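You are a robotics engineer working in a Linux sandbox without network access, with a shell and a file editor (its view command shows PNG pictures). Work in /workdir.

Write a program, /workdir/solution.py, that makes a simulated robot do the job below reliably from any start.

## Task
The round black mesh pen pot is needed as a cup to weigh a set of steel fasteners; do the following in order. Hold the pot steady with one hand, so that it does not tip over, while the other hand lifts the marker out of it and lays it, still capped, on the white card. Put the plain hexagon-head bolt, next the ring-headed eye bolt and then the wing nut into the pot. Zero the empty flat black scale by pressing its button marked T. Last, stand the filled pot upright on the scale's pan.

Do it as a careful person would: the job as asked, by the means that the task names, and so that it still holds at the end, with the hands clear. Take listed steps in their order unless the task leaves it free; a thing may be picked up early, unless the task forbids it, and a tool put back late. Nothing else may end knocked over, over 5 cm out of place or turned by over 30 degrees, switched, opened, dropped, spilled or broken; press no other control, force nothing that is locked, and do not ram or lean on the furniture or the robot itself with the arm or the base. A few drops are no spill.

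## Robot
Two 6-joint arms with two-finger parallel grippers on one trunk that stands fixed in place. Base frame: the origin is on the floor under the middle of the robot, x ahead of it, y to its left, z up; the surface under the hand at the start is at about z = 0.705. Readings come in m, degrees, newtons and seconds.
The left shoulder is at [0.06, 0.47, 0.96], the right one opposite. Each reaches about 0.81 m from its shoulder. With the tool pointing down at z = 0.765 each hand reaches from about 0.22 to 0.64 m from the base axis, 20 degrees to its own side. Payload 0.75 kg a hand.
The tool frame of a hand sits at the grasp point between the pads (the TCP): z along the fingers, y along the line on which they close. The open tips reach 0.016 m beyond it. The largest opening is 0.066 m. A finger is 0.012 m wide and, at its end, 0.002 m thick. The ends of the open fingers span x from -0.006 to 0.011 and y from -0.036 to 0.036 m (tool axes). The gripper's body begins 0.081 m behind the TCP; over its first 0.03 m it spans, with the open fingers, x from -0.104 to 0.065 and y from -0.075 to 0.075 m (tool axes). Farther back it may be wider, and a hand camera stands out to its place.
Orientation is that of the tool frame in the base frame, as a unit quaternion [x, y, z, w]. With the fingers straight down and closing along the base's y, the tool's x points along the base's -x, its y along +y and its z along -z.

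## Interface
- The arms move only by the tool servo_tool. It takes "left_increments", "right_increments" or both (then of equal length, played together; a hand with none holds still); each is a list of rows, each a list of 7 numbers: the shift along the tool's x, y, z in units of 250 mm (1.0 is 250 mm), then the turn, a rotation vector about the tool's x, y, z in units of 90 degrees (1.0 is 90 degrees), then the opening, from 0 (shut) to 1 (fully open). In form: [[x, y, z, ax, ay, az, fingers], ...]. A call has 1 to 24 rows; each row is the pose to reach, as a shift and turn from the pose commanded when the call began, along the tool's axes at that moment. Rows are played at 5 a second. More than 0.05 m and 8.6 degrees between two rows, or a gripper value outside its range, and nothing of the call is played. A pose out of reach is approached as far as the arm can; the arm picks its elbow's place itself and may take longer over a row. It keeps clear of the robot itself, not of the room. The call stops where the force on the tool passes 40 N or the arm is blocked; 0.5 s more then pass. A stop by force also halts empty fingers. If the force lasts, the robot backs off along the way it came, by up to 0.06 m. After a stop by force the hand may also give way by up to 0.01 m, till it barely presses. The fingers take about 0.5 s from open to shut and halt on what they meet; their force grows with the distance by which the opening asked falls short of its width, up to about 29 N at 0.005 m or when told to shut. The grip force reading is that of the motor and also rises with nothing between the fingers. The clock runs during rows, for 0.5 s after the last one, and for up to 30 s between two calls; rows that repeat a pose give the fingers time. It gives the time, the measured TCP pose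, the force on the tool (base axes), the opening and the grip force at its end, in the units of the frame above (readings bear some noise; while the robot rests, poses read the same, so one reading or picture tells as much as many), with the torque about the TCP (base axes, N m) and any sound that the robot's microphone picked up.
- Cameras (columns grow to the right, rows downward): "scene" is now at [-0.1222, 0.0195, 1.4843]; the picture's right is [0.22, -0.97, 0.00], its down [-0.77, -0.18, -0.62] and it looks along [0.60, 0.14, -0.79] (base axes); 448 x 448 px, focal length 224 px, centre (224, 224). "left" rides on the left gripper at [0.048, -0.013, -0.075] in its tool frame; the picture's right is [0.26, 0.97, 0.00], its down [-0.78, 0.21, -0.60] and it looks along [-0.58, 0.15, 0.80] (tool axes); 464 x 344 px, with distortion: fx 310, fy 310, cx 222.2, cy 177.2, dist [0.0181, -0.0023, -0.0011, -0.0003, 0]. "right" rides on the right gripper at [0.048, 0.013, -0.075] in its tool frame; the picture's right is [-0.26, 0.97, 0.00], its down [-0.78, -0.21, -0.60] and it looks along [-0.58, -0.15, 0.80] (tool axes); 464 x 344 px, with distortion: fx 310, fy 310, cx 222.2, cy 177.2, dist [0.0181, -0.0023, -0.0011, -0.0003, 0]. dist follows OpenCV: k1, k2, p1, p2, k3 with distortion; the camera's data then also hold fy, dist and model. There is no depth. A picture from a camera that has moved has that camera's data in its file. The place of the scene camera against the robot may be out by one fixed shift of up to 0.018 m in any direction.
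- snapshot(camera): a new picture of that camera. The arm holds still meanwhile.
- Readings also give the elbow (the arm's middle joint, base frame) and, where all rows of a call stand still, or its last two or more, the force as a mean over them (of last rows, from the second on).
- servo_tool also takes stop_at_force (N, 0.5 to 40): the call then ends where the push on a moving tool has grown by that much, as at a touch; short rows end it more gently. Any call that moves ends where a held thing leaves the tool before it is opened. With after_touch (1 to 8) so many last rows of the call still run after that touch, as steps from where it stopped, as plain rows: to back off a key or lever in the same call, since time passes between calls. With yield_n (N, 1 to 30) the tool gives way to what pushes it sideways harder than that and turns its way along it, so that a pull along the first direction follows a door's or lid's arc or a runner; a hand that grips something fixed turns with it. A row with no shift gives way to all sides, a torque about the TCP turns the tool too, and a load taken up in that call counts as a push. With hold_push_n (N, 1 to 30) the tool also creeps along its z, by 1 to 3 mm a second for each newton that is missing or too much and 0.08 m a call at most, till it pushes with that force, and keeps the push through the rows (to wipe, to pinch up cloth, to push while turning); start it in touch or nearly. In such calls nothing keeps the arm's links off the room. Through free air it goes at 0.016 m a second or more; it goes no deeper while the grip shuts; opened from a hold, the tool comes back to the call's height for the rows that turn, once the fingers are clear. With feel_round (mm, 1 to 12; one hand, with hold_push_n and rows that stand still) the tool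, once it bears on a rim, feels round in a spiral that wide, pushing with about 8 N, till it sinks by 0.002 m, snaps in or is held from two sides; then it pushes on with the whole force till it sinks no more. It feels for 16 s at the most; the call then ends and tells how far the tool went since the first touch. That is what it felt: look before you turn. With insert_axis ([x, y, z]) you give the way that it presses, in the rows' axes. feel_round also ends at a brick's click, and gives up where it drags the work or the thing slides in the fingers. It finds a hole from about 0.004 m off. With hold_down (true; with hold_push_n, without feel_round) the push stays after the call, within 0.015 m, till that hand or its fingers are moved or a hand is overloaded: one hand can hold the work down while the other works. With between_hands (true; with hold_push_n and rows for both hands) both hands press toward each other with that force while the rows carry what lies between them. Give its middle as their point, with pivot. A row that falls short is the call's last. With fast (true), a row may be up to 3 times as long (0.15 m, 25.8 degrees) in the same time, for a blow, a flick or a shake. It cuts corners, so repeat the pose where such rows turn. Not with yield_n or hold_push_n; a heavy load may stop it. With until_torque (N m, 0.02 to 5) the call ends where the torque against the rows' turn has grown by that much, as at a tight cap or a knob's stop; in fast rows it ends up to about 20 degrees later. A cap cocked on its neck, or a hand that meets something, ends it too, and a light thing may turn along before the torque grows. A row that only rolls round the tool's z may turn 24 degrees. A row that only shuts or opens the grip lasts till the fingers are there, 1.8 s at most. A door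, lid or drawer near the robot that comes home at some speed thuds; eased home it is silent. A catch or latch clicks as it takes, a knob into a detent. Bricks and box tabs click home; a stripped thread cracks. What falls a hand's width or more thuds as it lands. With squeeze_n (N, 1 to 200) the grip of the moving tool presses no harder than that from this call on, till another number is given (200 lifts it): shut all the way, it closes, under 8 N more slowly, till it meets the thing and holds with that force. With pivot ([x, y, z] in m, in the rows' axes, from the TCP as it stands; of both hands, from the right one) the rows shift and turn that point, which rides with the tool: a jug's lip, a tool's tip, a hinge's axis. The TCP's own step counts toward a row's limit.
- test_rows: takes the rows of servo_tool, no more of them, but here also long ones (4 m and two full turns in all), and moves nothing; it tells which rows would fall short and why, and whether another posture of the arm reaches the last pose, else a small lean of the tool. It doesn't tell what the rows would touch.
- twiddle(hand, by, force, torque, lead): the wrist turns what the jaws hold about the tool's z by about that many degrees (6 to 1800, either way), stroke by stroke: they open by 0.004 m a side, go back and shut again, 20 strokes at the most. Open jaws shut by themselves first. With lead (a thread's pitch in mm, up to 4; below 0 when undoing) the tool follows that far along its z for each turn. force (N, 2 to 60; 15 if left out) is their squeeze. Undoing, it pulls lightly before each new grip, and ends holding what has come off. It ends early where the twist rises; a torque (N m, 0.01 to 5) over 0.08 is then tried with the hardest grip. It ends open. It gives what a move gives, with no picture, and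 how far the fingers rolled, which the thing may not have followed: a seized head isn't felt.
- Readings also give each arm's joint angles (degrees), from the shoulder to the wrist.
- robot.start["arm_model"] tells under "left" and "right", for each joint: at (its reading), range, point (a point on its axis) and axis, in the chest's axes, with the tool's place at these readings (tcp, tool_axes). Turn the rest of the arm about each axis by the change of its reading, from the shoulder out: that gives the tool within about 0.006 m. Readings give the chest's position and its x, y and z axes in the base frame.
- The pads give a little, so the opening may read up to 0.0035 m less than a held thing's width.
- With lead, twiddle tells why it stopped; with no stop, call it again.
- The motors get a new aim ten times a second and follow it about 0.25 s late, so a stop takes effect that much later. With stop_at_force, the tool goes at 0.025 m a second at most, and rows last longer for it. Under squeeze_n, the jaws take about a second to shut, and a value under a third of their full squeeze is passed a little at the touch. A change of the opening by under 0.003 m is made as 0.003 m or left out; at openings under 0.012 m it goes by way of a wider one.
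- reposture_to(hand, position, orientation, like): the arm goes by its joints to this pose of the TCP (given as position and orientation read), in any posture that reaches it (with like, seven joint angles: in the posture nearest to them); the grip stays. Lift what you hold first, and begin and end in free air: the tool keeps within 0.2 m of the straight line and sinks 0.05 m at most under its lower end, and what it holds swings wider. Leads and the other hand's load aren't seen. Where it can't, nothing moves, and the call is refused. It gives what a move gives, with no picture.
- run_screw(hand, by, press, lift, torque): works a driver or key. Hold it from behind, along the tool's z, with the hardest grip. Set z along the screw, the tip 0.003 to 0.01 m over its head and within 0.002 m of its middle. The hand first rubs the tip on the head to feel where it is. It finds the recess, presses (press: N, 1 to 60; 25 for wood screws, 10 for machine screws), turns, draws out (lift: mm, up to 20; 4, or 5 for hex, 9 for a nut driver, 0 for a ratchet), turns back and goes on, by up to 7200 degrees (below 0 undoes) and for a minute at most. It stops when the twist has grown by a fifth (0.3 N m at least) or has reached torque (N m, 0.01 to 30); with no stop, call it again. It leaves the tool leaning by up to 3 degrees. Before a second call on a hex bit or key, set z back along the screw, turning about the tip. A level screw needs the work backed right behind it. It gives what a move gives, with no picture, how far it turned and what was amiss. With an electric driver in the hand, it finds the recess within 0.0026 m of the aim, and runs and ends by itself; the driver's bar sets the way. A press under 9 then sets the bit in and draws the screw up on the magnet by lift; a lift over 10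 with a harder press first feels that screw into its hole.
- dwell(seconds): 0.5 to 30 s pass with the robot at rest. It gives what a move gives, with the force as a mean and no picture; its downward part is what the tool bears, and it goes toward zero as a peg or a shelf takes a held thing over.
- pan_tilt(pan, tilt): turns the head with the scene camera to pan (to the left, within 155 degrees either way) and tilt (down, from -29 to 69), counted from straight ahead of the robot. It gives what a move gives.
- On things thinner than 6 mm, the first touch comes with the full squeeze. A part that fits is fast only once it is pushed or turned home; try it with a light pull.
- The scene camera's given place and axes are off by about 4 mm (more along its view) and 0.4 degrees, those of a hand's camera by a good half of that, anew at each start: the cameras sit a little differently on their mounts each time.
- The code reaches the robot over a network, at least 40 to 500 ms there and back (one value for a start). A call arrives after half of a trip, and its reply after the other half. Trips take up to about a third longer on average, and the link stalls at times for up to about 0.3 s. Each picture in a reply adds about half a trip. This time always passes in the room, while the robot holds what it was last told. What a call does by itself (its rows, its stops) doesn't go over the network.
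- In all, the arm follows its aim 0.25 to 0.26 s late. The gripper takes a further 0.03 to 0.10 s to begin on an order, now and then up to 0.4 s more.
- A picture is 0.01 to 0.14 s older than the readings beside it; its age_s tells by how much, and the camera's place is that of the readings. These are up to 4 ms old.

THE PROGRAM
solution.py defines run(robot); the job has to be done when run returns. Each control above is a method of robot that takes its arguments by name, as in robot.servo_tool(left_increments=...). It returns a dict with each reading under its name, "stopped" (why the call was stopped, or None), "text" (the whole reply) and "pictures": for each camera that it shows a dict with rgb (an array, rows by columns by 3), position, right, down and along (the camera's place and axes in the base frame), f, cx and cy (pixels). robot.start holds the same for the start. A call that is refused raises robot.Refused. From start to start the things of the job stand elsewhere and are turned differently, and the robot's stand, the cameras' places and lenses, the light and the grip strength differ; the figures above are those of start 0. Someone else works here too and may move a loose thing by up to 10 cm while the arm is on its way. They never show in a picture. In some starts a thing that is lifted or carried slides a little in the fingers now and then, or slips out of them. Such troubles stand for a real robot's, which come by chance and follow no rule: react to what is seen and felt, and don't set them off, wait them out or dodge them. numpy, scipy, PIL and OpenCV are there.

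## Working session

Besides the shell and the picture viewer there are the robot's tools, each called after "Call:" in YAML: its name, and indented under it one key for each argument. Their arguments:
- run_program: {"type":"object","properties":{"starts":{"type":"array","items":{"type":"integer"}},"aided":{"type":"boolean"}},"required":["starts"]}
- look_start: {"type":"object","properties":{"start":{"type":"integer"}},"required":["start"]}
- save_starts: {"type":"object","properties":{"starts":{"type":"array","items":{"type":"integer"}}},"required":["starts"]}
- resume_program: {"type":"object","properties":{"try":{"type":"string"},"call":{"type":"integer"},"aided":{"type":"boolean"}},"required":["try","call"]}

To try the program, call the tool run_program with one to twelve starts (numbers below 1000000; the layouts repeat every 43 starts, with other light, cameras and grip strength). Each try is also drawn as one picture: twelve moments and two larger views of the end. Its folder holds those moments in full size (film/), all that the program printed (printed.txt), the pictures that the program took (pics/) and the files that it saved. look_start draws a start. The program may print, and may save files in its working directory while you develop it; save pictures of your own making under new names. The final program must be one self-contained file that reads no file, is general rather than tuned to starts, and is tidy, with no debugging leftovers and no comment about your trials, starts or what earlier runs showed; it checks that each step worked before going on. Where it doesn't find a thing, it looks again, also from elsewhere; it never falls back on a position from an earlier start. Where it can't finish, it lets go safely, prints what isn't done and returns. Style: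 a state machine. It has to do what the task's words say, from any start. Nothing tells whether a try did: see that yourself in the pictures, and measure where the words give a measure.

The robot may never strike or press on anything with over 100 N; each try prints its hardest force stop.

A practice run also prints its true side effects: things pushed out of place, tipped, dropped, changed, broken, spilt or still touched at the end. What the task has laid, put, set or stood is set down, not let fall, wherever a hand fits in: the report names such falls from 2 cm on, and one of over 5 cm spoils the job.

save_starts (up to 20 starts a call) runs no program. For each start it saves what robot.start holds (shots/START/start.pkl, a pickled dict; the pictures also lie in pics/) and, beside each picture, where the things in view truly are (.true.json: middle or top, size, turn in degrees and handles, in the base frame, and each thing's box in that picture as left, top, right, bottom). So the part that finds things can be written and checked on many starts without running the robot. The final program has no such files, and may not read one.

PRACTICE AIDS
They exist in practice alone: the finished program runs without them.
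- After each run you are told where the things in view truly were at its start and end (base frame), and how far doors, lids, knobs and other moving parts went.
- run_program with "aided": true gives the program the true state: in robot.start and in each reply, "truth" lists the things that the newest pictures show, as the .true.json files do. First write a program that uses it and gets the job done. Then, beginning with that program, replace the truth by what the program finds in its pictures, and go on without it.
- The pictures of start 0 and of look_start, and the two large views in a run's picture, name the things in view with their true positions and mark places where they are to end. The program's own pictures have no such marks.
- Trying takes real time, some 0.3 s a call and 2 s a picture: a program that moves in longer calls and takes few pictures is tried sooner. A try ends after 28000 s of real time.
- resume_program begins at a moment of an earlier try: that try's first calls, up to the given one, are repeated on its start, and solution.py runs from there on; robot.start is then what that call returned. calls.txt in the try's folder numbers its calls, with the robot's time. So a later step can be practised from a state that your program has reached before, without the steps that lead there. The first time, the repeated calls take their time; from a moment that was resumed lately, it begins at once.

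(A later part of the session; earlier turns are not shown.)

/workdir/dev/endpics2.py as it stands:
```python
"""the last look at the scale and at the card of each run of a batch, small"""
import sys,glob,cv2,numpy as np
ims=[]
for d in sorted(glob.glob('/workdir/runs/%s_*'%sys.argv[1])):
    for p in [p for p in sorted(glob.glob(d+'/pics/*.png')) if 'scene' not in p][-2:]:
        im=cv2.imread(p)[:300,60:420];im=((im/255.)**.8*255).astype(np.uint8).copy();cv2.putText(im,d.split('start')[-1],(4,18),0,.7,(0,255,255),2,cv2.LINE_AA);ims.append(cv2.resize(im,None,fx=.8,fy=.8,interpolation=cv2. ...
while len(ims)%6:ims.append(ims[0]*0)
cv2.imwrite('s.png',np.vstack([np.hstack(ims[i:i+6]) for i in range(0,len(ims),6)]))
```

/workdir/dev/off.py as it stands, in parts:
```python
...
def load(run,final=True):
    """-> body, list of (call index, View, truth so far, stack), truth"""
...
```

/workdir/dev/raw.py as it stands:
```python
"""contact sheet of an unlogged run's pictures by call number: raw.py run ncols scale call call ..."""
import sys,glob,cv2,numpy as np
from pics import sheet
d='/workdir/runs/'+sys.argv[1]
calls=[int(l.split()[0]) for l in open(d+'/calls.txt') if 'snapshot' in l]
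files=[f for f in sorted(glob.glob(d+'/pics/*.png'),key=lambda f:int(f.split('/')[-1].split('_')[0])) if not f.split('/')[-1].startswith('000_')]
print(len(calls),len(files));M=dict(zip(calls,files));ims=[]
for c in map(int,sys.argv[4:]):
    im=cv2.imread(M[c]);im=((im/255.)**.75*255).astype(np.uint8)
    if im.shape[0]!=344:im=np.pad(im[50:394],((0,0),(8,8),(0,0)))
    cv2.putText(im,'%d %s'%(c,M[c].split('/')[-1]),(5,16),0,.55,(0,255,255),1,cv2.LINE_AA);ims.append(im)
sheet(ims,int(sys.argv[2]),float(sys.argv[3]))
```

Call:
run_program:
  starts: [508,438,439,440,441,443,444,445,446,447,448,449]

```text
start 508: the program ran to its end; ended at 625 s after 248 calls; force stops 0; side effects: none; picture: runs/044_start508/film.png
truly, at the start (base frame, m): pen pot middle [0.495, 0.071, 0.754], turned -45.0 degrees; marker middle [0.487, 0.063, 0.768], turned -135.0 degrees; test card middle [0.252, -0.018, 0.706], turned 49.0 degrees; bolt middle [0.429, -0.074, 0.714], turned -174.0 degrees; eye bolt middle [0.524, -0.128, 0.709], turned 27.0 degrees; wing nut middle [0.513, 0.278, 0.715], turned -169.0 degrees; parts scale pan top [0.324, 0.225, 0.723], turned -45.0 degrees; marker cap middle [0.473, 0.049, 0.816], turned -135.0 degrees; parts scale middle [0.311, 0.212, 0.714], turned -45.0 degrees; scanner power key middle [0.713, -0.08, 0.775], slid to -0.0 (shut 0.0, open 0.002)
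truly, at the end (base frame, m): pen pot middle [0.325, 0.223, 0.772], turned -39.0 degrees; marker middle [0.254, -0.01, 0.718], turned 93.0 degrees; test card middle [0.252, -0.018, 0.706], turned 48.0 degrees; bolt middle [0.329, 0.216, 0.756], turned -134.0 degrees; eye bolt middle [0.33, 0.228, 0.754], turned -52.0 degrees; wing nut middle [0.307, 0.221, 0.738], turned 37.0 degrees; parts scale tare button middle [0.289, 0.112, 0.724], slid to -0.0 (shut 0.0, open 0.002); parts scale pan top [0.324, 0.225, 0.723], turned -45.0 degrees; laptop space key middle [0.355, 0.561, 0.738], slid to -0.0 (shut 0.0, open 0.002); laptop middle [0.386, 0.553, 0.725], turned -42.0 degrees; laptop lid middle [0.533, 0.671, 0.872], turned to 110.2 degrees (shut 0.0, open 110.0); parts scale middle [0.311, 0.212, 0.714], turned -45.0 degrees
truly, parts that move: scanner power key slides from 0 (shut) to 2 (open) mm: -0 at the start, -0 to -0 on the way, -0 at the end; laptop space key slides from 0 (shut) to 2 (open) mm: -0 at the start, -0 to -0 on the way, -0 at the end; laptop enter key slides from 0 (shut) to 2 (open) mm: -0 at the start, -0 to -0 on the way, -0 at the end; laptop lid turns from 0 (shut) to 110 (open) degrees: 110.2 at the start, 110.2 to 110.2 on the way, 110.2 at the end; laptop power key slides from 0 (shut) to 2 (open) mm: -0 at the start, -0 to -0 on the way, -0 at the end; parts scale tare button slides from 0 (shut) to 2 (open) mm: -0 at the start, -0 to 2 on the way, -0 at the end; scanner scan key slides from 0 (shut) to 2 (open) mm: -0 at the start, -0 to -0 on the way, -0 at the end; battery latch turns from 0 (shut) to 90 (open) degrees: 0 at the start, 0 to 0 on the way, 0 at the end
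INSERT_FASTENER: the pot is not seen in its place
The job is done.

start 438: the program ran to its end; ended at 521 s after 218 calls; force stops 0; side effects: none; picture: runs/044_start438/film.png
truly, at the start (base frame, m): pen pot middle [0.45, 0.05, 0.754], turned -90.0 degrees; marker middle [0.439, 0.05, 0.768], turned -180.0 degrees; test card middle [0.243, 0.065, 0.706], turned 103.0 degrees; bolt middle [0.336, 0.069, 0.714], turned -63.0 degrees; eye bolt middle [0.37, -0.173, 0.709], turned -70.0 degrees; wing nut middle [0.686, 0.193, 0.715], turned 10.0 degrees; parts scale pan top [0.438, 0.28, 0.723], turned -90.0 degrees; marker cap middle [0.419, 0.05, 0.816], turned -180.0 degrees; parts scale middle [0.42, 0.28, 0.714], turned -90.0 degrees; scanner power key middle [0.498, -0.211, 0.775], slid to -0.0 (shut 0.0, open 0.002); scanner scan key middle [0.538, -0.211, 0.775], slid to -0.0 (shut 0.0, open 0.002)
truly, at the end (base frame, m): pen pot middle [0.435, 0.28, 0.772], turned -97.0 degrees; marker middle [0.245, 0.069, 0.716], turned 24.0 degrees; test card middle [0.244, 0.064, 0.706], turned 103.0 degrees; parts scale tare button middle [0.334, 0.225, 0.724], slid to -0.0 (shut 0.0, open 0.002); parts scale pan top [0.438, 0.28, 0.723], turned -90.0 degrees; parts scale middle [0.42, 0.28, 0.714], turned -90.0 degrees; scanner power key middle [0.498, -0.211, 0.775], slid to -0.0 (shut 0.0, open 0.002); scanner scan key middle [0.538, -0.211, 0.775], slid to -0.0 (shut 0.0, open 0.002); lens shutter middle [0.607, -0.376, 0.742], slid to 0.0 (shut 0.0, open 0.034)
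truly, parts that move: scanner power key slides from 0 (shut) to 2 (open) mm: -0 at the start, -0 to -0 on the way, -0 at the end; scanner scan key slides from 0 (shut) to 2 (open) mm: -0 at the start, -0 to -0 on the way, -0 at the end; parts scale tare button slides from 0 (shut) to 2 (open) mm: -0 at the start, -0 to 2 on the way, -0 at the end; laptop space key slides from 0 (shut) to 2 (open) mm: -0 at the start, -0 to -0 on the way, -0 at the end; laptop enter key slides from 0 (shut) to 2 (open) mm: -0 at the start, -0 to -0 on the way, -0 at the end; laptop lid turns from 0 (shut) to 110 (open) degrees: 110.2 at the start, 110.2 to 110.2 on the way, 110.2 at the end; battery latch turns from 0 (shut) to 90 (open) degrees: 0 at the start, 0 to 0 on the way, 0 at the end; laptop power key slides from 0 (shut) to 2 (open) mm: -0 at the start, -0 to -0 on the way, -0 at the end
The job is done.

start 439: the program ran to its end; ended at 579 s after 263 calls; force stops 0; side effects: none; picture: runs/044_start439/film.png
truly, at the start (base frame, m): pen pot middle [0.45, -0.05, 0.754], turned -90.0 degrees; marker middle [0.439, -0.05, 0.768], turned -180.0 degrees; test card middle [0.273, 0.011, 0.706], turned 85.0 degrees; bolt middle [0.295, -0.119, 0.714], turned 72.0 degrees; eye bolt middle [0.399, -0.202, 0.709], turned -25.0 degrees; wing nut middle [0.537, -0.042, 0.715], turned -93.0 degrees; parts scale pan top [0.438, 0.18, 0.723], turned -90.0 degrees; parts scale middle [0.42, 0.18, 0.714], turned -90.0 degrees; scanner power key middle [0.498, -0.311, 0.775], slid to -0.0 (shut 0.0, open 0.002); scanner scan key middle [0.538, -0.311, 0.775], slid to -0.0 (shut 0.0, open 0.002); laptop enter key middle [0.742, 0.26, 0.738], slid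 to -0.0 (shut 0.0, open 0.002)
truly, at the end (base frame, m): pen pot middle [0.433, 0.181, 0.772], turned -91.0 degrees; marker middle [0.274, -0.002, 0.716], turned -16.0 degrees; test card middle [0.272, 0.01, 0.706], turned 88.0 degrees; parts scale tare button middle [0.334, 0.125, 0.724], slid to -0.0 (shut 0.0, open 0.002); parts scale middle [0.42, 0.18, 0.714], turned -90.0 degrees; lens shutter middle [0.607, -0.476, 0.742], slid to 0.0 (shut 0.0, open 0.034)
truly, parts that move: scanner power key slides from 0 (shut) to 2 (open) mm: -0 at the start, -0 to -0 on the way, -0 at the end; scanner scan key slides from 0 (shut) to 2 (open) mm: -0 at the start, -0 to -0 on the way, -0 at the end; laptop enter key slides from 0 (shut) to 2 (open) mm: -0 at the start, -0 to -0 on the way, -0 at the end; laptop space key slides from 0 (shut) to 2 (open) mm: -0 at the start, -0 to -0 on the way, -0 at the end; parts scale tare button slides from 0 (shut) to 2 (open) mm: -0 at the start, -0 to 2 on the way, -0 at the end; laptop lid turns from 0 (shut) to 110 (open) degrees: 110.2 at the start, 110.2 to 110.2 on the way, 110.2 at the end; battery latch turns from 0 (shut) to 90 (open) degrees: 0 at the start, 0 to 0 on the way, 0 at the end; laptop power key slides from 0 (shut) to 2 (open) mm: -0 at the start, -0 to -0 on the way, -0 at the end
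INSERT_FASTENER: the pot is not seen in its place
The job is done.

start 440: the program ran to its end; ended at 604 s after 247 calls; force stops 0; side effects: none; picture: runs/044_start440/film.png
truly, at the start (base frame, m): pen pot middle [0.495, 0.071, 0.754], turned -45.0 degrees; test card middle [0.337, -0.015, 0.706], turned -133.0 degrees; bolt middle [0.376, -0.138, 0.714], turned 137.0 degrees; eye bolt middle [0.561, -0.157, 0.709], turned -67.0 degrees; wing nut middle [0.667, 0.157, 0.715], turned 78.0 degrees; parts scale pan top [0.324, 0.225, 0.723], turned -45.0 degrees; marker cap middle [0.473, 0.049, 0.816], turned -135.0 degrees; parts scale middle [0.311, 0.212, 0.714], turned -45.0 degrees; laptop enter key middle [0.482, 0.497, 0.738], slid to -0.0 (shut 0.0, open 0.002); laptop middle [0.385, 0.553, 0.725], turned -42.0 degrees; scanner power key middle [0.714, -0.08, 0.775], slid to -0.0 (shut 0.0, open 0.002); laptop space key middle [0.355, 0.561, 0.738], slid to -0.0 (shut 0.0, open 0.002)
truly, at the end (base frame, m): pen pot middle [0.325, 0.226, 0.772], turned -34.0 degrees; marker middle [0.346, -0.011, 0.716], turned -31.0 degrees; test card middle [0.34, -0.014, 0.706], turned -133.0 degrees; bolt middle [0.344, 0.219, 0.755], turned -8.0 degrees; eye bolt middle [0.325, 0.226, 0.753], turned 87.0 degrees; wing nut middle [0.314, 0.234, 0.737], turned 64.0 degrees; parts scale tare button middle [0.289, 0.113, 0.724], slid to -0.0 (shut 0.0, open 0.002); parts scale pan top [0.324, 0.225, 0.723], turned -45.0 degrees; laptop space key middle [0.355, 0.561, 0.738], slid to -0.0 (shut 0.0, open 0.002); laptop middle [0.385, 0.553, 0.725], turned -42.0 degrees; laptop enter key middle [0.482, 0.497, 0.738], slid to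 -0.0 (shut 0.0, open 0.002); laptop lid middle [0.533, 0.671, 0.872], turned to 110.2 degrees (shut 0.0, open 110.0); parts scale middle [0.311, 0.212, 0.714], turned -45.0 degrees
truly, parts that move: laptop enter key slides from 0 (shut) to 2 (open) mm: -0 at the start, -0 to -0 on the way, -0 at the end; scanner power key slides from 0 (shut) to 2 (open) mm: -0 at the start, -0 to -0 on the way, -0 at the end; laptop space key slides from 0 (shut) to 2 (open) mm: -0 at the start, -0 to -0 on the way, -0 at the end; laptop lid turns from 0 (shut) to 110 (open) degrees: 110.2 at the start, 110.2 to 110.2 on the way, 110.2 at the end; parts scale tare button slides from 0 (shut) to 2 (open) mm: -0 at the start, -0 to 2 on the way, -0 at the end; scanner scan key slides from 0 (shut) to 2 (open) mm: -0 at the start, -0 to -0 on the way, -0 at the end; battery latch turns from 0 (shut) to 90 (open) degrees: 0 at the start, 0 to 0 on the way, 0 at the end; laptop power key slides from 0 (shut) to 2 (open) mm: -0 at the start, -0 to -0 on the way, -0 at the end
PICK_FASTENER: the bolt is not seen in its place
The job is done.

start 441: the program ran to its end; ended at 600 s after 275 calls; force stops 1, the hardest at 40 N; side effects: none; picture: runs/044_start441/film.png
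truly, at the start (base frame, m): pen pot middle [0.495, 0.071, 0.754], turned -45.0 degrees; marker middle [0.487, 0.063, 0.768], turned -135.0 degrees; test card middle [0.38, -0.03, 0.706], turned 45.0 degrees; bolt middle [0.577, -0.198, 0.714], turned 66.0 degrees; eye bolt middle [0.542, -0.012, 0.709], turned 15.0 degrees; wing nut middle [0.602, 0.253, 0.715], turned 39.0 degrees; parts scale tare button middle [0.289, 0.112, 0.724], slid to -0.0 (shut 0.0, open 0.002); parts scale pan top [0.324, 0.225, 0.723], turned -45.0 degrees; marker cap middle [0.473, 0.049, 0.816], turned -135.0 degrees; parts scale middle [0.311, 0.212, 0.714], turned -45.0 degrees; scanner power key middle [0.713, -0.08, 0.775], slid to -0.0 (shut 0.0, open 0.002)
truly, at the end (base frame, m): pen pot middle [0.319, 0.226, 0.772], turned -49.0 degrees; marker middle [0.382, -0.018, 0.716], turned 137.0 degrees; test card middle [0.379, -0.025, 0.706], turned 47.0 degrees; bolt middle [0.313, 0.227, 0.735], turned 48.0 degrees; eye bolt middle [0.32, 0.231, 0.76], turned -80.0 degrees; wing nut middle [0.324, 0.201, 0.732], turned -16.0 degrees; parts scale tare button middle [0.289, 0.112, 0.724], slid to -0.0 (shut 0.0, open 0.002); parts scale pan top [0.324, 0.225, 0.723], turned -45.0 degrees; laptop space key middle [0.355, 0.561, 0.738], slid to -0.0 (shut 0.0, open 0.002); laptop middle [0.386, 0.553, 0.725], turned -42.0 degrees; laptop lid middle [0.533, 0.671, 0.872], turned to 110.2 degrees (shut 0.0, open 110.0); parts scale middle [0.311, 0.212, 0.714], turned -45.0 degrees
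truly, parts that move: parts scale tare button slides from 0 (shut) to 2 (open) mm: -0 at the start, -0 to 2 on the way, -0 at the end; scanner power key slides from 0 (shut) to 2 (open) mm: -0 at the start, -0 to -0 on the way, -0 at the end; laptop space key slides from 0 (shut) to 2 (open) mm: -0 at the start, -0 to -0 on the way, -0 at the end; laptop lid turns from 0 (shut) to 110 (open) degrees: 110.2 at the start, 110.2 to 110.2 on the way, 110.2 at the end; scanner scan key slides from 0 (shut) to 2 (open) mm: -0 at the start, -0 to -0 on the way, -0 at the end; battery latch turns from 0 (shut) to 90 (open) degrees: 0 at the start, 0 to 0 on the way, 0 at the end; laptop enter key slides from 0 (shut) to 2 (open) mm: -0 at the start, -0 to -0 on the way, -0 at the end; laptop power key slides from 0 (shut) to 2 (open) mm: -0 at the start, -0 to -0 on the way, -0 at the end
PICK_FASTENER: the bolt is not seen in its place
PICK_FASTENER: the right arm has stopped: stopped in row 7 (right hand): the held thing left the tool; the commanded pose is now the measured one
PICK_FASTENER: the left arm has stopped: stopped in row 4 (left hand): the force on the tool passed its limit at 40 N (the readings are from after the stop); the commanded pose is now the measured one
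The job is done.

start 443: the program ran to its end; ended at 577 s after 236 calls; force stops 0; side effects: none; picture: runs/044_start443/film.png
truly, at the start (base frame, m): pen pot middle [0.495, 0.071, 0.754], turned -45.0 degrees; test card middle [0.398, 0.018, 0.706], turned 140.0 degrees; bolt middle [0.523, -0.242, 0.714], turned -39.0 degrees; eye bolt middle [0.603, -0.104, 0.709], turned 101.0 degrees; wing nut middle [0.562, 0.234, 0.715], turned -157.0 degrees; parts scale pan top [0.324, 0.225, 0.723], turned -45.0 degrees; parts scale middle [0.311, 0.212, 0.714], turned -45.0 degrees; scanner power key middle [0.713, -0.08, 0.775], slid to -0.0 (shut 0.0, open 0.002)
truly, at the end (base frame, m): pen pot middle [0.324, 0.226, 0.772], turned -39.0 degrees; marker middle [0.397, 0.026, 0.716], turned -145.0 degrees; test card middle [0.396, 0.018, 0.706], turned 139.0 degrees; eye bolt middle [0.324, 0.228, 0.755], turned -164.0 degrees; wing nut middle [0.298, 0.226, 0.739], turned -114.0 degrees; parts scale tare button middle [0.289, 0.112, 0.724], slid to -0.0 (shut 0.0, open 0.002); parts scale pan top [0.324, 0.225, 0.723], turned -45.0 degrees; laptop space key middle [0.355, 0.561, 0.738], slid to -0.0 (shut 0.0, open 0.002); laptop middle [0.386, 0.553, 0.725], turned -42.0 degrees; laptop lid middle [0.533, 0.671, 0.872], turned to 110.2 degrees (shut 0.0, open 110.0); parts scale middle [0.311, 0.212, 0.714], turned -45.0 degrees
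truly, parts that move: scanner power key slides from 0 (shut) to 2 (open) mm: -0 at the start, -0 to -0 on the way, -0 at the end; laptop space key slides from 0 (shut) to 2 (open) mm: -0 at the start, -0 to -0 on the way, -0 at the end; laptop lid turns from 0 (shut) to 110 (open) degrees: 110.2 at the start, 110.2 to 110.2 on the way, 110.2 at the end; laptop power key slides from 0 (shut) to 2 (open) mm: -0 at the start, -0 to -0 on the way, -0 at the end; parts scale tare button slides from 0 (shut) to 2 (open) mm: -0 at the start, -0 to 2 on the way, -0 at the end; scanner scan key slides from 0 (shut) to 2 (open) mm: -0 at the start, -0 to -0 on the way, -0 at the end; laptop enter key slides from 0 (shut) to 2 (open) mm: -0 at the start, -0 to -0 on the way, -0 at the end
The job is done.

start 444: the program ran to its end; ended at 617 s after 240 calls; force stops 0; side effects: none; picture: runs/044_start444/film.png
truly, at the start (base frame, m): pen pot middle [0.495, 0.071, 0.754], turned -45.0 degrees; marker middle [0.487, 0.063, 0.768], turned -135.0 degrees; test card middle [0.308, -0.038, 0.706], turned 153.0 degrees; bolt middle [0.51, -0.009, 0.714], turned -139.0 degrees; eye bolt middle [0.588, -0.081, 0.709], turned -13.0 degrees; wing nut middle [0.602, 0.25, 0.715], turned -95.0 degrees; parts scale pan top [0.324, 0.225, 0.723], turned -45.0 degrees; marker cap middle [0.473, 0.049, 0.816], turned -135.0 degrees; parts scale middle [0.311, 0.212, 0.714], turned -45.0 degrees
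truly, at the end (base frame, m): pen pot middle [0.322, 0.224, 0.772], turned -48.0 degrees; marker middle [0.303, -0.041, 0.716], turned -110.0 degrees; test card middle [0.308, -0.038, 0.706], turned 153.0 degrees; bolt middle [0.325, 0.231, 0.736], turned 104.0 degrees; eye bolt middle [0.321, 0.224, 0.755], turned -104.0 degrees; wing nut middle [0.314, 0.199, 0.74], turned 143.0 degrees; parts scale tare button middle [0.289, 0.112, 0.724], slid to -0.0 (shut 0.0, open 0.002); parts scale pan top [0.324, 0.225, 0.723], turned -45.0 degrees; laptop space key middle [0.355, 0.561, 0.738], slid to -0.0 (shut 0.0, open 0.002); laptop middle [0.386, 0.553, 0.725], turned -42.0 degrees; laptop enter key middle [0.483, 0.496, 0.738], slid to -0.0 (shut 0.0, open 0.002); laptop lid middle [0.533, 0.671, 0.872], turned to 110.2 degrees (shut 0.0, open 110.0); parts scale middle [0.311, 0.212, 0.714], turned -45.0 degrees
truly, parts that move: laptop space key slides from 0 (shut) to 2 (open) mm: -0 at the start, -0 to -0 on the way, -0 at the end; laptop enter key slides from 0 (shut) to 2 (open) mm: -0 at the start, -0 to -0 on the way, -0 at the end; laptop lid turns from 0 (shut) to 110 (open) degrees: 110.2 at the start, 110.2 to 110.2 on the way, 110.2 at the end; parts scale tare button slides from 0 (shut) to 2 (open) mm: -0 at the start, -0 to 2 on the way, -0 at the end; scanner power key slides from 0 (shut) to 2 (open) mm: -0 at the start, -0 to -0 on the way, -0 at the end; scanner scan key slides from 0 (shut) to 2 (open) mm: -0 at the start, -0 to -0 on the way, -0 at the end; battery latch turns from 0 (shut) to 90 (open) degrees: 0 at the start, 0 to 0 on the way, 0 at the end; laptop power key slides from 0 (shut) to 2 (open) mm: -0 at the start, -0 to -0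 on the way, -0 at the end
PICK_FASTENER: the wing nut is not seen in its place
The job is done.

start 445: the program ran to its end; ended at 544 s after 256 calls; force stops 1, the hardest at 40 N; side effects: none; picture: runs/044_start445/film.png
truly, at the start (base frame, m): pen pot middle [0.5, 0.05, 0.754], turned -90.0 degrees; test card middle [0.291, 0.049, 0.706], turned -14.0 degrees; bolt middle [0.292, -0.057, 0.714], turned 130.0 degrees; eye bolt middle [0.568, -0.062, 0.709], turned -129.0 degrees; wing nut middle [0.578, 0.129, 0.715], turned -8.0 degrees; parts scale tare button middle [0.384, 0.225, 0.724], slid to -0.0 (shut 0.0, open 0.002); parts scale pan top [0.488, 0.28, 0.723], turned -90.0 degrees; scanner power key middle [0.548, -0.211, 0.775], slid to -0.0 (shut 0.0, open 0.002); scanner scan key middle [0.588, -0.211, 0.775], slid to -0.0 (shut 0.0, open 0.002); parts scale middle [0.47, 0.28, 0.714], turned -90.0 degrees; red scanner panel middle [0.67, -0.251, 0.755], turned -90.0 degrees
truly, at the end (base frame, m): pen pot middle [0.487, 0.279, 0.772], turned -87.0 degrees; marker middle [0.29, 0.06, 0.716], turned 58.0 degrees; test card middle [0.293, 0.051, 0.706], turned -15.0 degrees; parts scale pan top [0.488, 0.28, 0.723], turned -90.0 degrees; parts scale middle [0.47, 0.28, 0.714], turned -90.0 degrees
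truly, parts that move: parts scale tare button slides from 0 (shut) to 2 (open) mm: -0 at the start, -0 to 2 on the way, -0 at the end; scanner power key slides from 0 (shut) to 2 (open) mm: -0 at the start, -0 to -0 on the way, -0 at the end; scanner scan key slides from 0 (shut) to 2 (open) mm: -0 at the start, -0 to -0 on the way, -0 at the end; laptop enter key slides from 0 (shut) to 2 (open) mm: -0 at the start, -0 to -0 on the way, -0 at the end; laptop space key slides from 0 (shut) to 2 (open) mm: -0 at the start, -0 to -0 on the way, -0 at the end; laptop lid turns from 0 (shut) to 110 (open) degrees: 110.2 at the start, 110.2 to 110.2 on the way, 110.2 at the end; battery latch turns from 0 (shut) to 90 (open) degrees: 0 at the start, 0 to 0 on the way, 0 at the end
The job is done.

start 446: the program ran to its end; ended at 614 s after 253 calls; force stops 0; side effects: none; picture: runs/044_start446/film.png
truly, at the start (base frame, m): pen pot middle [0.45, -0.05, 0.754], turned -90.0 degrees; marker middle [0.439, -0.05, 0.768], turned -180.0 degrees; test card middle [0.253, -0.034, 0.706], turned -46.0 degrees; bolt middle [0.3, -0.19, 0.714], turned 135.0 degrees; eye bolt middle [0.4, -0.228, 0.709], turned 49.0 degrees; wing nut middle [0.564, -0.065, 0.715], turned 96.0 degrees; parts scale tare button middle [0.334, 0.125, 0.724], slid to -0.0 (shut 0.0, open 0.002); parts scale pan top [0.438, 0.18, 0.723], turned -90.0 degrees; marker cap middle [0.419, -0.05, 0.816], turned -180.0 degrees; parts scale middle [0.42, 0.18, 0.714], turned -90.0 degrees; scanner power key middle [0.498, -0.311, 0.775], slid to -0.0 (shut 0.0, open 0.002); scanner scan key middle [0.538, -0.311, 0.775], slid to -0.0 (shut 0.0, open 0.002)
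truly, at the end (base frame, m): pen pot middle [0.441, 0.176, 0.772], turned -91.0 degrees; marker middle [0.246, -0.032, 0.716], turned 46.0 degrees; test card middle [0.251, -0.035, 0.706], turned -46.0 degrees; bolt middle [0.444, 0.179, 0.736], turned 87.0 degrees; eye bolt middle [0.444, 0.182, 0.756], turned -12.0 degrees; wing nut middle [0.418, 0.182, 0.742], turned 174.0 degrees; parts scale tare button middle [0.334, 0.125, 0.724], slid to -0.0 (shut 0.0, open 0.002); parts scale pan top [0.438, 0.18, 0.723], turned -90.0 degrees; lens shutter middle [0.607, -0.476, 0.742], slid to 0.0 (shut 0.0, open 0.034); red scanner panel middle [0.62, -0.351, 0.755], turned -90.0 degrees; parts scale middle [0.42, 0.18, 0.714], turned -90.0 degrees
truly, parts that move: parts scale tare button slides from 0 (shut) to 2 (open) mm: -0 at the start, -0 to 2 on the way, -0 at the end; scanner power key slides from 0 (shut) to 2 (open) mm: -0 at the start, -0 to -0 on the way, -0 at the end; scanner scan key slides from 0 (shut) to 2 (open) mm: -0 at the start, -0 to -0 on the way, -0 at the end; laptop space key slides from 0 (shut) to 2 (open) mm: -0 at the start, -0 to -0 on the way, -0 at the end; laptop enter key slides from 0 (shut) to 2 (open) mm: -0 at the start, -0 to -0 on the way, -0 at the end; laptop lid turns from 0 (shut) to 110 (open) degrees: 110.2 at the start, 110.2 to 110.2 on the way, 110.2 at the end; battery latch turns from 0 (shut) to 90 (open) degrees: 0 at the start, 0 to 0 on the way, 0 at the end; lens shutter slides from 0 (shut) to 34 (open) mm: 0 at the start, 0 to 0 on the way, 0 at the end
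PICK_FASTENER: the eye bolt is not seen in its place
The job is done.

start 447: the program ran to its end; ended at 544 s after 243 calls; force stops 0; side effects: none; picture: runs/044_start447/film.png
truly, at the start (base frame, m): pen pot middle [0.495, 0.071, 0.754], turned -45.0 degrees; marker middle [0.487, 0.063, 0.768], turned -135.0 degrees; test card middle [0.337, -0.063, 0.706], turned -34.0 degrees; bolt middle [0.419, -0.188, 0.714], turned -31.0 degrees; eye bolt middle [0.563, -0.161, 0.709], turned -27.0 degrees; wing nut middle [0.598, 0.337, 0.715], turned -97.0 degrees; parts scale pan top [0.324, 0.225, 0.723], turned -45.0 degrees; marker cap middle [0.473, 0.049, 0.816], turned -135.0 degrees; parts scale middle [0.311, 0.212, 0.714], turned -45.0 degrees; scanner power key middle [0.714, -0.08, 0.775], slid to -0.0 (shut 0.0, open 0.002)
truly, at the end (base frame, m): pen pot middle [0.324, 0.226, 0.772], turned -39.0 degrees; marker middle [0.332, -0.063, 0.716], turned -121.0 degrees; test card middle [0.338, -0.062, 0.706], turned -34.0 degrees; bolt middle [0.342, 0.221, 0.755], turned -17.0 degrees; eye bolt middle [0.323, 0.228, 0.753], turned 16.0 degrees; wing nut middle [0.303, 0.226, 0.74], turned 155.0 degrees; parts scale tare button middle [0.289, 0.113, 0.724], slid to -0.0 (shut 0.0, open 0.002); parts scale pan top [0.324, 0.225, 0.723], turned -45.0 degrees; laptop space key middle [0.355, 0.561, 0.738], slid to -0.0 (shut 0.0, open 0.002); laptop middle [0.385, 0.553, 0.725], turned -42.0 degrees; laptop lid middle [0.533, 0.671, 0.872], turned to 110.2 degrees (shut 0.0, open 110.0); parts scale middle [0.311, 0.212, 0.714], turned -45.0 degrees
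truly, parts that move: scanner power key slides from 0 (shut) to 2 (open) mm: -0 at the start, -0 to -0 on the way, -0 at the end; laptop space key slides from 0 (shut) to 2 (open) mm: -0 at the start, -0 to -0 on the way, -0 at the end; laptop enter key slides from 0 (shut) to 2 (open) mm: -0 at the start, -0 to -0 on the way, -0 at the end; laptop lid turns from 0 (shut) to 110 (open) degrees: 110.2 at the start, 110.2 to 110.2 on the way, 110.2 at the end; parts scale tare button slides from 0 (shut) to 2 (open) mm: -0 at the start, -0 to 2 on the way, -0 at the end; scanner scan key slides from 0 (shut) to 2 (open) mm: -0 at the start, -0 to -0 on the way, -0 at the end; battery latch turns from 0 (shut) to 90 (open) degrees: 0 at the start, 0 to 0 on the way, 0 at the end; laptop power key slides from 0 (shut) to 2 (open) mm: -0 at the start, -0 to -0 on the way, -0 at the end
The job is done.

start 448: the program ran to its end; ended at 588 s after 246 calls; force stops 0; side effects: none; picture: runs/044_start448/film.png
truly, at the start (base frame, m): pen pot middle [0.45, -0.05, 0.754], turned -90.0 degrees; marker middle [0.439, -0.05, 0.768], turned -180.0 degrees; test card middle [0.288, 0.0, 0.706], turned -9.0 degrees; bolt middle [0.289, -0.21, 0.714], turned -162.0 degrees; eye bolt middle [0.551, -0.153, 0.709], turned -139.0 degrees; parts scale tare button middle [0.334, 0.125, 0.724], slid to -0.0 (shut 0.0, open 0.002); parts scale pan top [0.438, 0.18, 0.723], turned -90.0 degrees; marker cap middle [0.419, -0.05, 0.816], turned -180.0 degrees; scanner power key middle [0.498, -0.311, 0.775], slid to -0.0 (shut 0.0, open 0.002); scanner scan key middle [0.538, -0.311, 0.775], slid to -0.0 (shut 0.0, open 0.002); parts scale middle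 [0.42, 0.18, 0.714], turned -90.0 degrees; battery latch middle [0.705, -0.306, 0.811], turned to 0.0 degrees (shut 0.0, open 90.0); red scanner panel middle [0.62, -0.351, 0.755], turned -90.0 degrees; battery pack middle [0.725, -0.306, 0.789], turned -90.0 degrees
truly, at the end (base frame, m): pen pot middle [0.44, 0.178, 0.772], turned -100.0 degrees; marker middle [0.287, -0.007, 0.716], turned -72.0 degrees; test card middle [0.291, -0.001, 0.706], turned -9.0 degrees; eye bolt middle [0.448, 0.173, 0.763], turned -52.0 degrees; parts scale tare button middle [0.334, 0.125, 0.724], slid to -0.0 (shut 0.0, open 0.002); parts scale pan top [0.438, 0.18, 0.723], turned -90.0 degrees; parts scale middle [0.42, 0.18, 0.714], turned -90.0 degrees; lens shutter middle [0.607, -0.476, 0.742], slid to 0.0 (shut 0.0, open 0.034)
truly, parts that move: parts scale tare button slides from 0 (shut) to 2 (open) mm: -0 at the start, -0 to 2 on the way, -0 at the end; scanner power key slides from 0 (shut) to 2 (open) mm: -0 at the start, -0 to -0 on the way, -0 at the end; scanner scan key slides from 0 (shut) to 2 (open) mm: -0 at the start, -0 to -0 on the way, -0 at the end; battery latch turns from 0 (shut) to 90 (open) degrees: 0 at the start, 0 to 0 on the way, 0 at the end; laptop space key slides from 0 (shut) to 2 (open) mm: -0 at the start, -0 to -0 on the way, -0 at the end; laptop enter key slides from 0 (shut) to 2 (open) mm: -0 at the start, -0 to -0 on the way, -0 at the end; laptop lid turns from 0 (shut) to 110 (open) degrees: 110.2 at the start, 110.2 to 110.2 on the way, 110.2 at the end; lens shutter slides from 0 (shut) to 34 (open) mm: 0 at the start, 0 to 0 on the way, 0 at the end
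INSERT_FASTENER: the pot is not seen in its place
INSERT_FASTENER: the pot is not seen in its place
The job is done.

start 449: the program ran to its end; ended at 517 s after 240 calls; force stops 0; side effects: none; picture: runs/044_start449/film.png
truly, at the start (base frame, m): pen pot middle [0.495, 0.071, 0.754], turned -45.0 degrees; test card middle [0.339, -0.083, 0.706], turned -17.0 degrees; bolt middle [0.479, -0.171, 0.714], turned 175.0 degrees; eye bolt middle [0.54, -0.107, 0.709], turned -101.0 degrees; wing nut middle [0.521, 0.286, 0.715], turned -93.0 degrees; parts scale pan top [0.324, 0.225, 0.723], turned -45.0 degrees; parts scale middle [0.311, 0.212, 0.714], turned -45.0 degrees
truly, at the end (base frame, m): pen pot middle [0.324, 0.226, 0.772], turned -34.0 degrees; marker middle [0.332, -0.084, 0.716], turned -118.0 degrees; test card middle [0.34, -0.081, 0.706], turned -17.0 degrees; bolt middle [0.334, 0.224, 0.755], turned -72.0 degrees; eye bolt middle [0.32, 0.226, 0.754], turned 78.0 degrees; wing nut middle [0.338, 0.207, 0.737], turned 58.0 degrees; parts scale tare button middle [0.289, 0.112, 0.724], slid to -0.0 (shut 0.0, open 0.002); parts scale pan top [0.324, 0.225, 0.723], turned -45.0 degrees; laptop space key middle [0.355, 0.561, 0.738], slid to -0.0 (shut 0.0, open 0.002); laptop middle [0.386, 0.553, 0.725], turned -42.0 degrees; laptop lid middle [0.533, 0.671, 0.872], turned to 110.2 degrees (shut 0.0, open 110.0); parts scale middle [0.311, 0.212, 0.714], turned -45.0 degrees
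truly, parts that move: laptop space key slides from 0 (shut) to 2 (open) mm: -0 at the start, -0 to -0 on the way, -0 at the end; laptop lid turns from 0 (shut) to 110 (open) degrees: 110.2 at the start, 110.2 to 110.2 on the way, 110.2 at the end; laptop power key slides from 0 (shut) to 2 (open) mm: -0 at the start, -0 to -0 on the way, -0 at the end; parts scale tare button slides from 0 (shut) to 2 (open) mm: -0 at the start, -0 to 2 on the way, -0 at the end; scanner power key slides from 0 (shut) to 2 (open) mm: -0 at the start, -0 to -0 on the way, -0 at the end; scanner scan key slides from 0 (shut) to 2 (open) mm: -0 at the start, -0 to -0 on the way, -0 at the end; laptop enter key slides from 0 (shut) to 2 (open) mm: -0 at the start, -0 to -0 on the way, -0 at the end; battery latch turns from 0 (shut) to 90 (open) degrees: 0 at the start, 0 to 0 on the way, 0 at the end
The job is done.
```

```bash
cd /workdir/dev
python3 endpics2.py 044
```

```text
(no output)
```

View /workdir/dev/s.png

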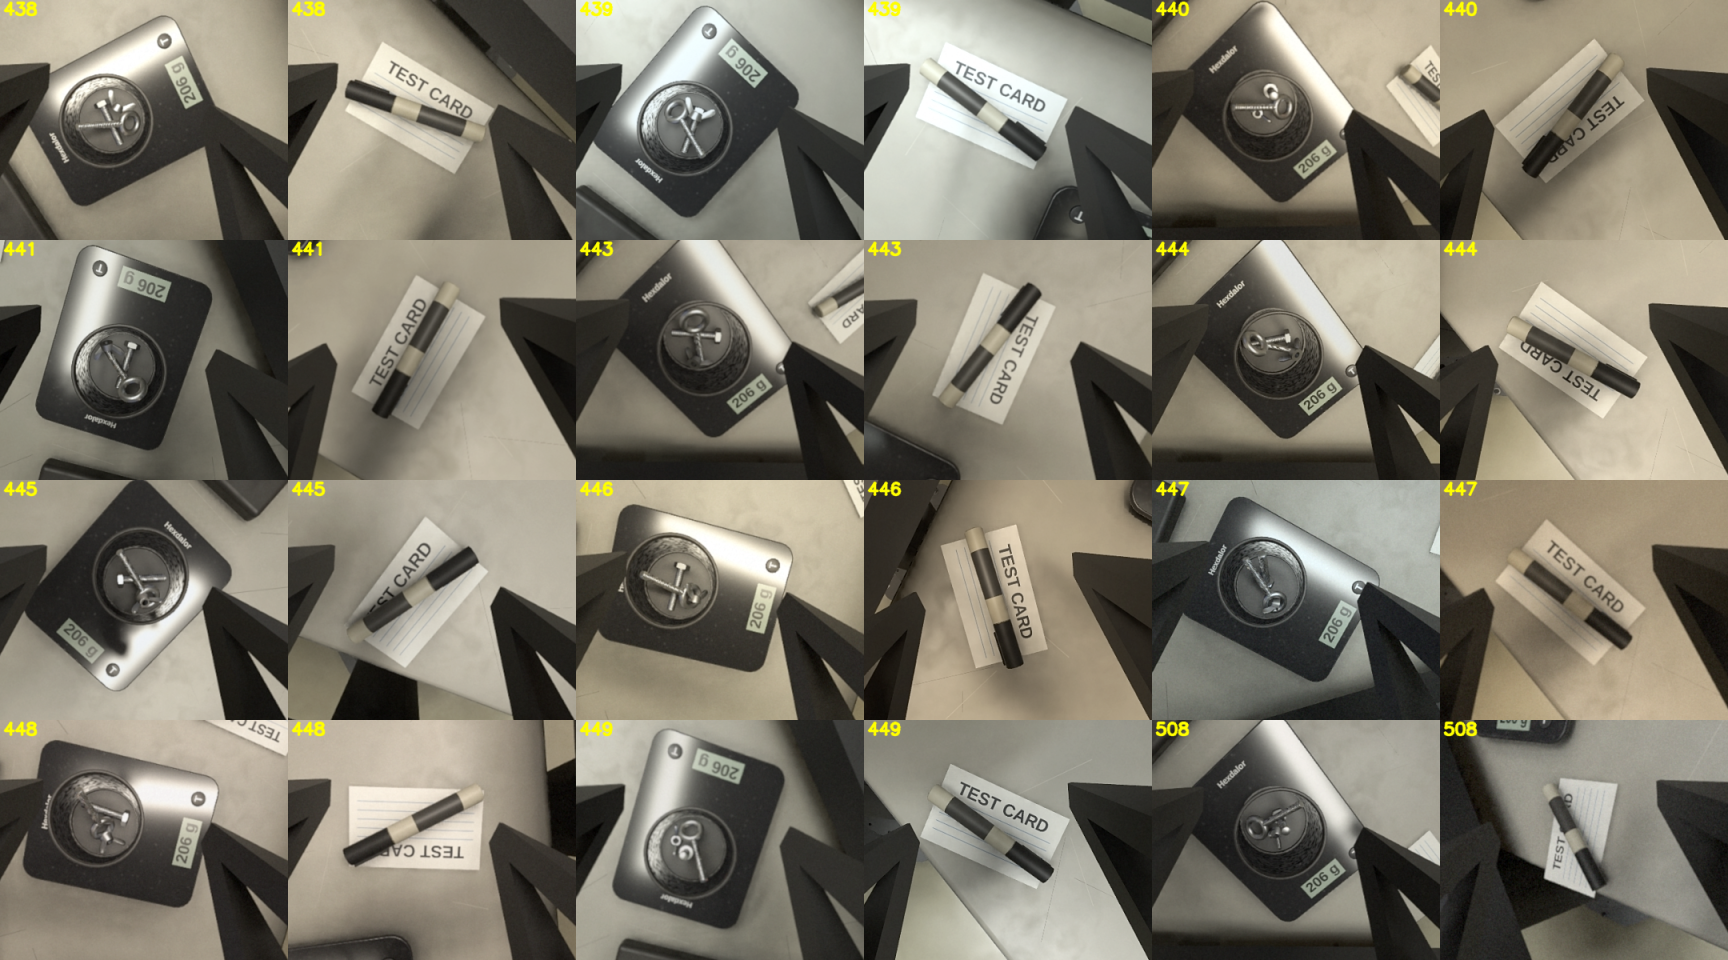

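```bash
cd /workdir/dev; grep snapshot ../runs/044_start441/calls.txt | awk '{printf "%s ",$1}'; echo; awk 'NR>150 && NR<235 {printf "%s:%s%s ",$1,$2,($4=="snapshot"?"S":"")}' ../runs/044_start441/calls.txt; C=$(grep snapshot ../runs/044_start441/calls.txt | awk '$1>128 && $1<232 {printf "%s ",$1}'); python3 raw.py 044_start441 6 0.62 $C
```

```text
4 6 9 13 15 18 20 22 26 28 31 33 35 37 40 45 52 55 58 69 85 90 94 97 100 102 106 118 119 122 128 131 134 150 152 155 171 172 175 180 182 189 195 200 213 220 224 226 229 238 242 256 271 274 
151:364.6 152:364.8S 153:377.1 154:379.0 155:379.1S 156:380.9 157:382.2 158:383.4 159:384.7 160:386.0 161:387.3 162:388.4 163:390.0 164:391.3 165:392.4 166:394.0 167:396.7 168:402.1 169:403.8 170:405.0 171:405.2S 172:405.5S 173:406.8 174:409.1 175:409.3S 176:411.0 177:413.5 178:419.0 179:423.3 180:423.4S 181:426.4 182:426.6S 183:435.2 184:438.7 185:440.6 186:441.8 187:443.1 188:444.4 189:444.5S 190:446.9 191:448.4 192:449.8 193:452.2 194:454.8 195:455.1S 196:463.5 197:465.6 198:467.4 199:468.7 200:468.9S 201:470.7 202:471.9 203:473.2 204:474.5 205:475.8 206:477.0 207:478.3 208:479.4 209:481.0 210:483.5 211:486.6 212:488.2 213:488.4S 214:489.8 215:491.0 216:493.1 217:494.8 218:496.1 219:497.3 220:497.5S 221:499.3 222:501.3 223:505.0 224:505.1S 225:509.7 226:509.9S 227:513.0 228:514.9 229:515.1S 230:517.1 231:518.3 232:519.6 233:520.9 234:522.1 54 54
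```

View /workdir/dev/s.png

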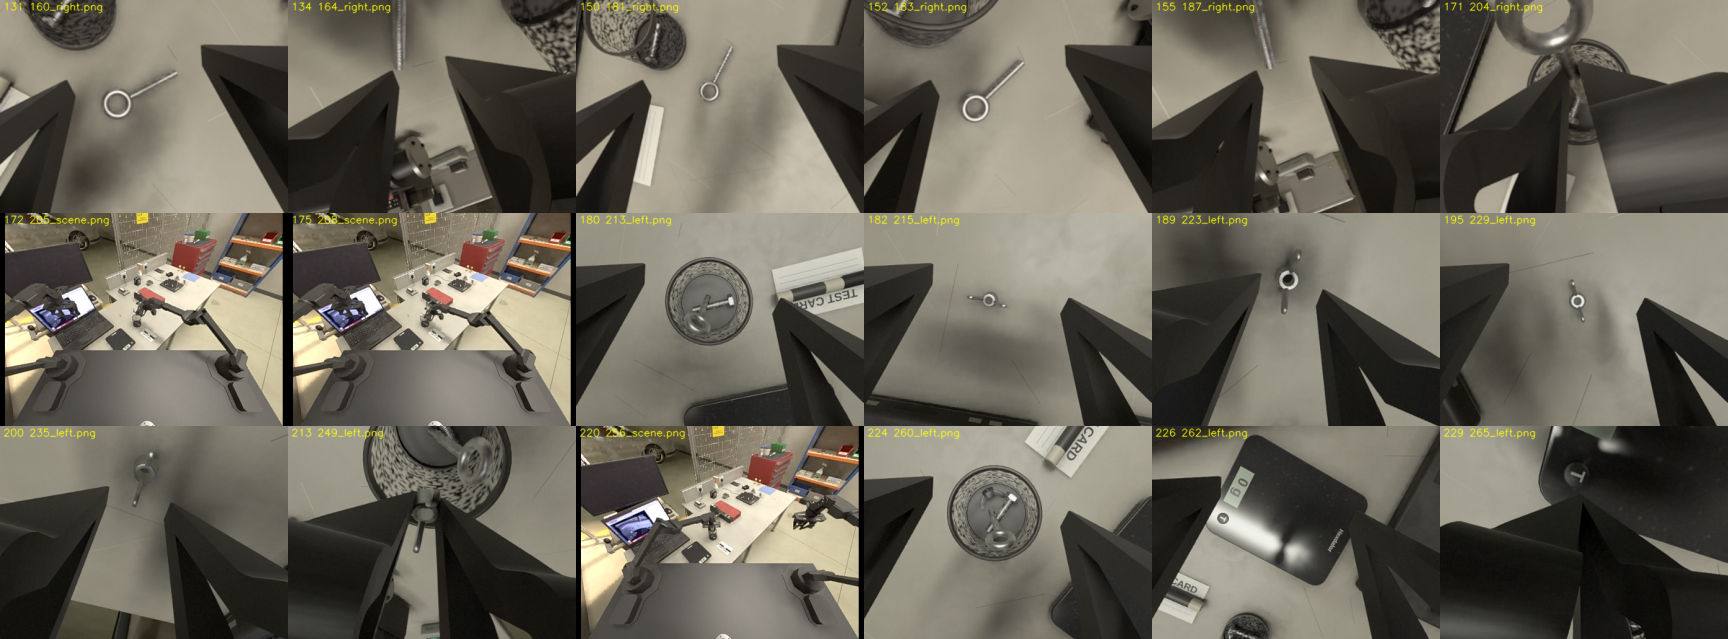

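```bash
cd /workdir; cat > solution.py <<'E'
def run(robot):
    print('\n'.join(l for l in robot.start['text'].splitlines() if not l.startswith(('right','chest','head'))))
    robot.snapshot(camera='left')
E
python3 -c "
import json
d=json.load(open('/workdir/runs/044_start441/pics/223_left.json'));print(d['position'],d['along'],d['right'])"
```

```text
[0.6083, 0.2945, 0.8314] [-0.1722, -0.4694, -0.866] [0.8336, -0.5379, 0.1258]
```

Call:
resume_program:
  try: "044_start441"
  call: 191
  aided: true

```text
start 441: the program ran to its end; ended at 449 s after 1 calls; force stops 0; side effects: none; picture: runs/045_start441/film.png
truly, at the start (base frame, m): pen pot middle [0.495, 0.071, 0.754], turned -45.0 degrees; marker middle [0.487, 0.063, 0.768], turned -135.0 degrees; test card middle [0.38, -0.03, 0.706], turned 45.0 degrees; bolt middle [0.577, -0.198, 0.714], turned 66.0 degrees; eye bolt middle [0.542, -0.012, 0.709], turned 15.0 degrees; wing nut middle [0.602, 0.253, 0.715], turned 39.0 degrees; parts scale tare button middle [0.289, 0.112, 0.724], slid to -0.0 (shut 0.0, open 0.002); parts scale pan top [0.324, 0.225, 0.723], turned -45.0 degrees; marker cap middle [0.473, 0.049, 0.816], turned -135.0 degrees; parts scale middle [0.311, 0.212, 0.714], turned -45.0 degrees; scanner power key middle [0.713, -0.08, 0.775], slid to -0.0 (shut 0.0, open 0.002)
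truly, at the end (base frame, m): pen pot middle [0.498, 0.082, 0.754], turned -47.0 degrees; marker middle [0.382, -0.018, 0.716], turned 137.0 degrees; test card middle [0.379, -0.025, 0.706], turned 47.0 degrees; wing nut middle [0.602, 0.253, 0.715], turned 39.0 degrees; parts scale pan top [0.324, 0.225, 0.723], turned -45.0 degrees; parts scale middle [0.311, 0.212, 0.714], turned -45.0 degrees; battery pack middle [0.87, 0.084, 0.789], turned -45.0 degrees; laptop middle [0.386, 0.553, 0.725], turned -42.0 degrees; computer mouse middle [0.788, 0.574, 0.802], turned -37.0 degrees; red scanner panel middle [0.828, -0.022, 0.755], turned -45.0 degrees; laptop space key middle [0.355, 0.561, 0.738], slid to -0.0 (shut 0.0, open 0.002); marker cap middle [0.348, -0.056, 0.716], turned 137.0 degrees; battery pack middle [0.991, 0.281, 0.752], turned -45.0 degrees; battery charger middle [1.004, 0.269, 0.724], turned -45.0 degrees; laptop lid middle [0.533, 0.671, 0.872], turned to 110.2 degrees (shut 0.0, open 110.0)
truly, parts that move: parts scale tare button slides from 0 (shut) to 2 (open) mm: -0 at the start, -0 to -0 on the way, -0 at the end; scanner power key slides from 0 (shut) to 2 (open) mm: -0 at the start, -0 to -0 on the way, -0 at the end; laptop space key slides from 0 (shut) to 2 (open) mm: -0 at the start, -0 to -0 on the way, -0 at the end; laptop lid turns from 0 (shut) to 110 (open) degrees: 110.2 at the start, 110.2 to 110.2 on the way, 110.2 at the end; scanner scan key slides from 0 (shut) to 2 (open) mm: -0 at the start, -0 to -0 on the way, -0 at the end; battery latch turns from 0 (shut) to 90 (open) degrees: 0 at the start, 0 to 0 on the way, 0 at the end
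clock: 448.4
left_position: [0.5923, 0.2549, 0.7223]
left_orientation: [0.928, 0.362, 0.086, 0.01]
left_ft_force: [2.1, -1.3, -2.3]
left_mean force: [1.79, -1.54, -2.62]
left_moment: [0.17, 0.12, 0.0]
left_width: 0.03
left_gripper_force: 0.0
left_joint angles: [24.1, 58.1, 0.0, 61.6, -7.7, 52.8, -109.1]
left_elbow: [0.321, 0.3531, 1.0679]
left joints allow a turn about the tool's z of: [60.0, -280.0]
```

Call:
resume_program:
  try: "044_start441"
  call: 192
  aided: true

```text
start 441: the program ran to its end; ended at 450 s after 1 calls; force stops 1, the hardest at 40 N; side effects: none; picture: runs/046_start441/film.png
truly, at the start (base frame, m): pen pot middle [0.495, 0.071, 0.754], turned -45.0 degrees; marker middle [0.487, 0.063, 0.768], turned -135.0 degrees; test card middle [0.38, -0.03, 0.706], turned 45.0 degrees; bolt middle [0.577, -0.198, 0.714], turned 66.0 degrees; eye bolt middle [0.542, -0.012, 0.709], turned 15.0 degrees; wing nut middle [0.602, 0.253, 0.715], turned 39.0 degrees; parts scale tare button middle [0.289, 0.112, 0.724], slid to -0.0 (shut 0.0, open 0.002); parts scale pan top [0.324, 0.225, 0.723], turned -45.0 degrees; marker cap middle [0.473, 0.049, 0.816], turned -135.0 degrees; parts scale middle [0.311, 0.212, 0.714], turned -45.0 degrees; scanner power key middle [0.713, -0.08, 0.775], slid to -0.0 (shut 0.0, open 0.002)
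truly, at the end (base frame, m): pen pot middle [0.498, 0.082, 0.754], turned -47.0 degrees; marker middle [0.382, -0.018, 0.716], turned 137.0 degrees; test card middle [0.379, -0.025, 0.706], turned 47.0 degrees; wing nut middle [0.602, 0.253, 0.715], turned 39.0 degrees; parts scale pan top [0.324, 0.225, 0.723], turned -45.0 degrees; parts scale middle [0.311, 0.212, 0.714], turned -45.0 degrees; battery pack middle [0.87, 0.084, 0.789], turned -45.0 degrees; laptop middle [0.386, 0.553, 0.725], turned -42.0 degrees; computer mouse middle [0.788, 0.574, 0.802], turned -37.0 degrees; red scanner panel middle [0.828, -0.022, 0.755], turned -45.0 degrees; laptop space key middle [0.355, 0.561, 0.738], slid to -0.0 (shut 0.0, open 0.002); marker cap middle [0.348, -0.056, 0.716], turned 137.0 degrees; battery pack middle [0.991, 0.281, 0.752], turned -45.0 degrees; battery charger middle [1.004, 0.269, 0.724], turned -45.0 degrees; laptop lid middle [0.533, 0.671, 0.872], turned to 110.2 degrees (shut 0.0, open 110.0)
truly, parts that move: parts scale tare button slides from 0 (shut) to 2 (open) mm: -0 at the start, -0 to -0 on the way, -0 at the end; scanner power key slides from 0 (shut) to 2 (open) mm: -0 at the start, -0 to -0 on the way, -0 at the end; laptop space key slides from 0 (shut) to 2 (open) mm: -0 at the start, -0 to -0 on the way, -0 at the end; laptop lid turns from 0 (shut) to 110 (open) degrees: 110.2 at the start, 110.2 to 110.2 on the way, 110.2 at the end
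clock: 449.8
left_position: [0.5932, 0.2546, 0.7219]
left_orientation: [0.928, 0.361, 0.086, 0.011]
left_ft_force: [-3.2, 1.5, 3.3]
left_mean force: [-30.96, 10.92, 18.69]
left_moment: [-0.1, -0.11, 0.02]
left_width: 0.0307
left_gripper_force: 1.6
left_joint angles: [24.1, 58.3, 0.0, 61.3, -7.7, 52.8, -109.1]
left_elbow: [0.322, 0.3531, 1.0669]
left joints allow a turn about the tool's z of: [60.0, -280.0]
stops so far: 1, the hardest at 40 N
stopped in row 4 (left hand): the force on the tool passed its limit at 40 N (the readings are from after the stop); the commanded pose is now the measured one
```

```bash
cd /workdir; cp dev/clean_v5.py solution.py; cd dev; python3 - <<'E'
import glob,cv2,numpy as np
F=[sorted(glob.glob(f'/workdir/runs/{r}_start441/pics/*left.png'),key=lambda f:int(f.split('/')[-1].split('_')[0]))[-1] for r in('045','046')];print(F)
cv2.imwrite('s.png',np.hstack([((cv2.imread(f)/255.)**.6*255).astype(np.uint8) for f in F]))
E
```

```text
['/workdir/runs/045_start441/pics/228_left.png', '/workdir/runs/046_start441/pics/230_left.png']
```

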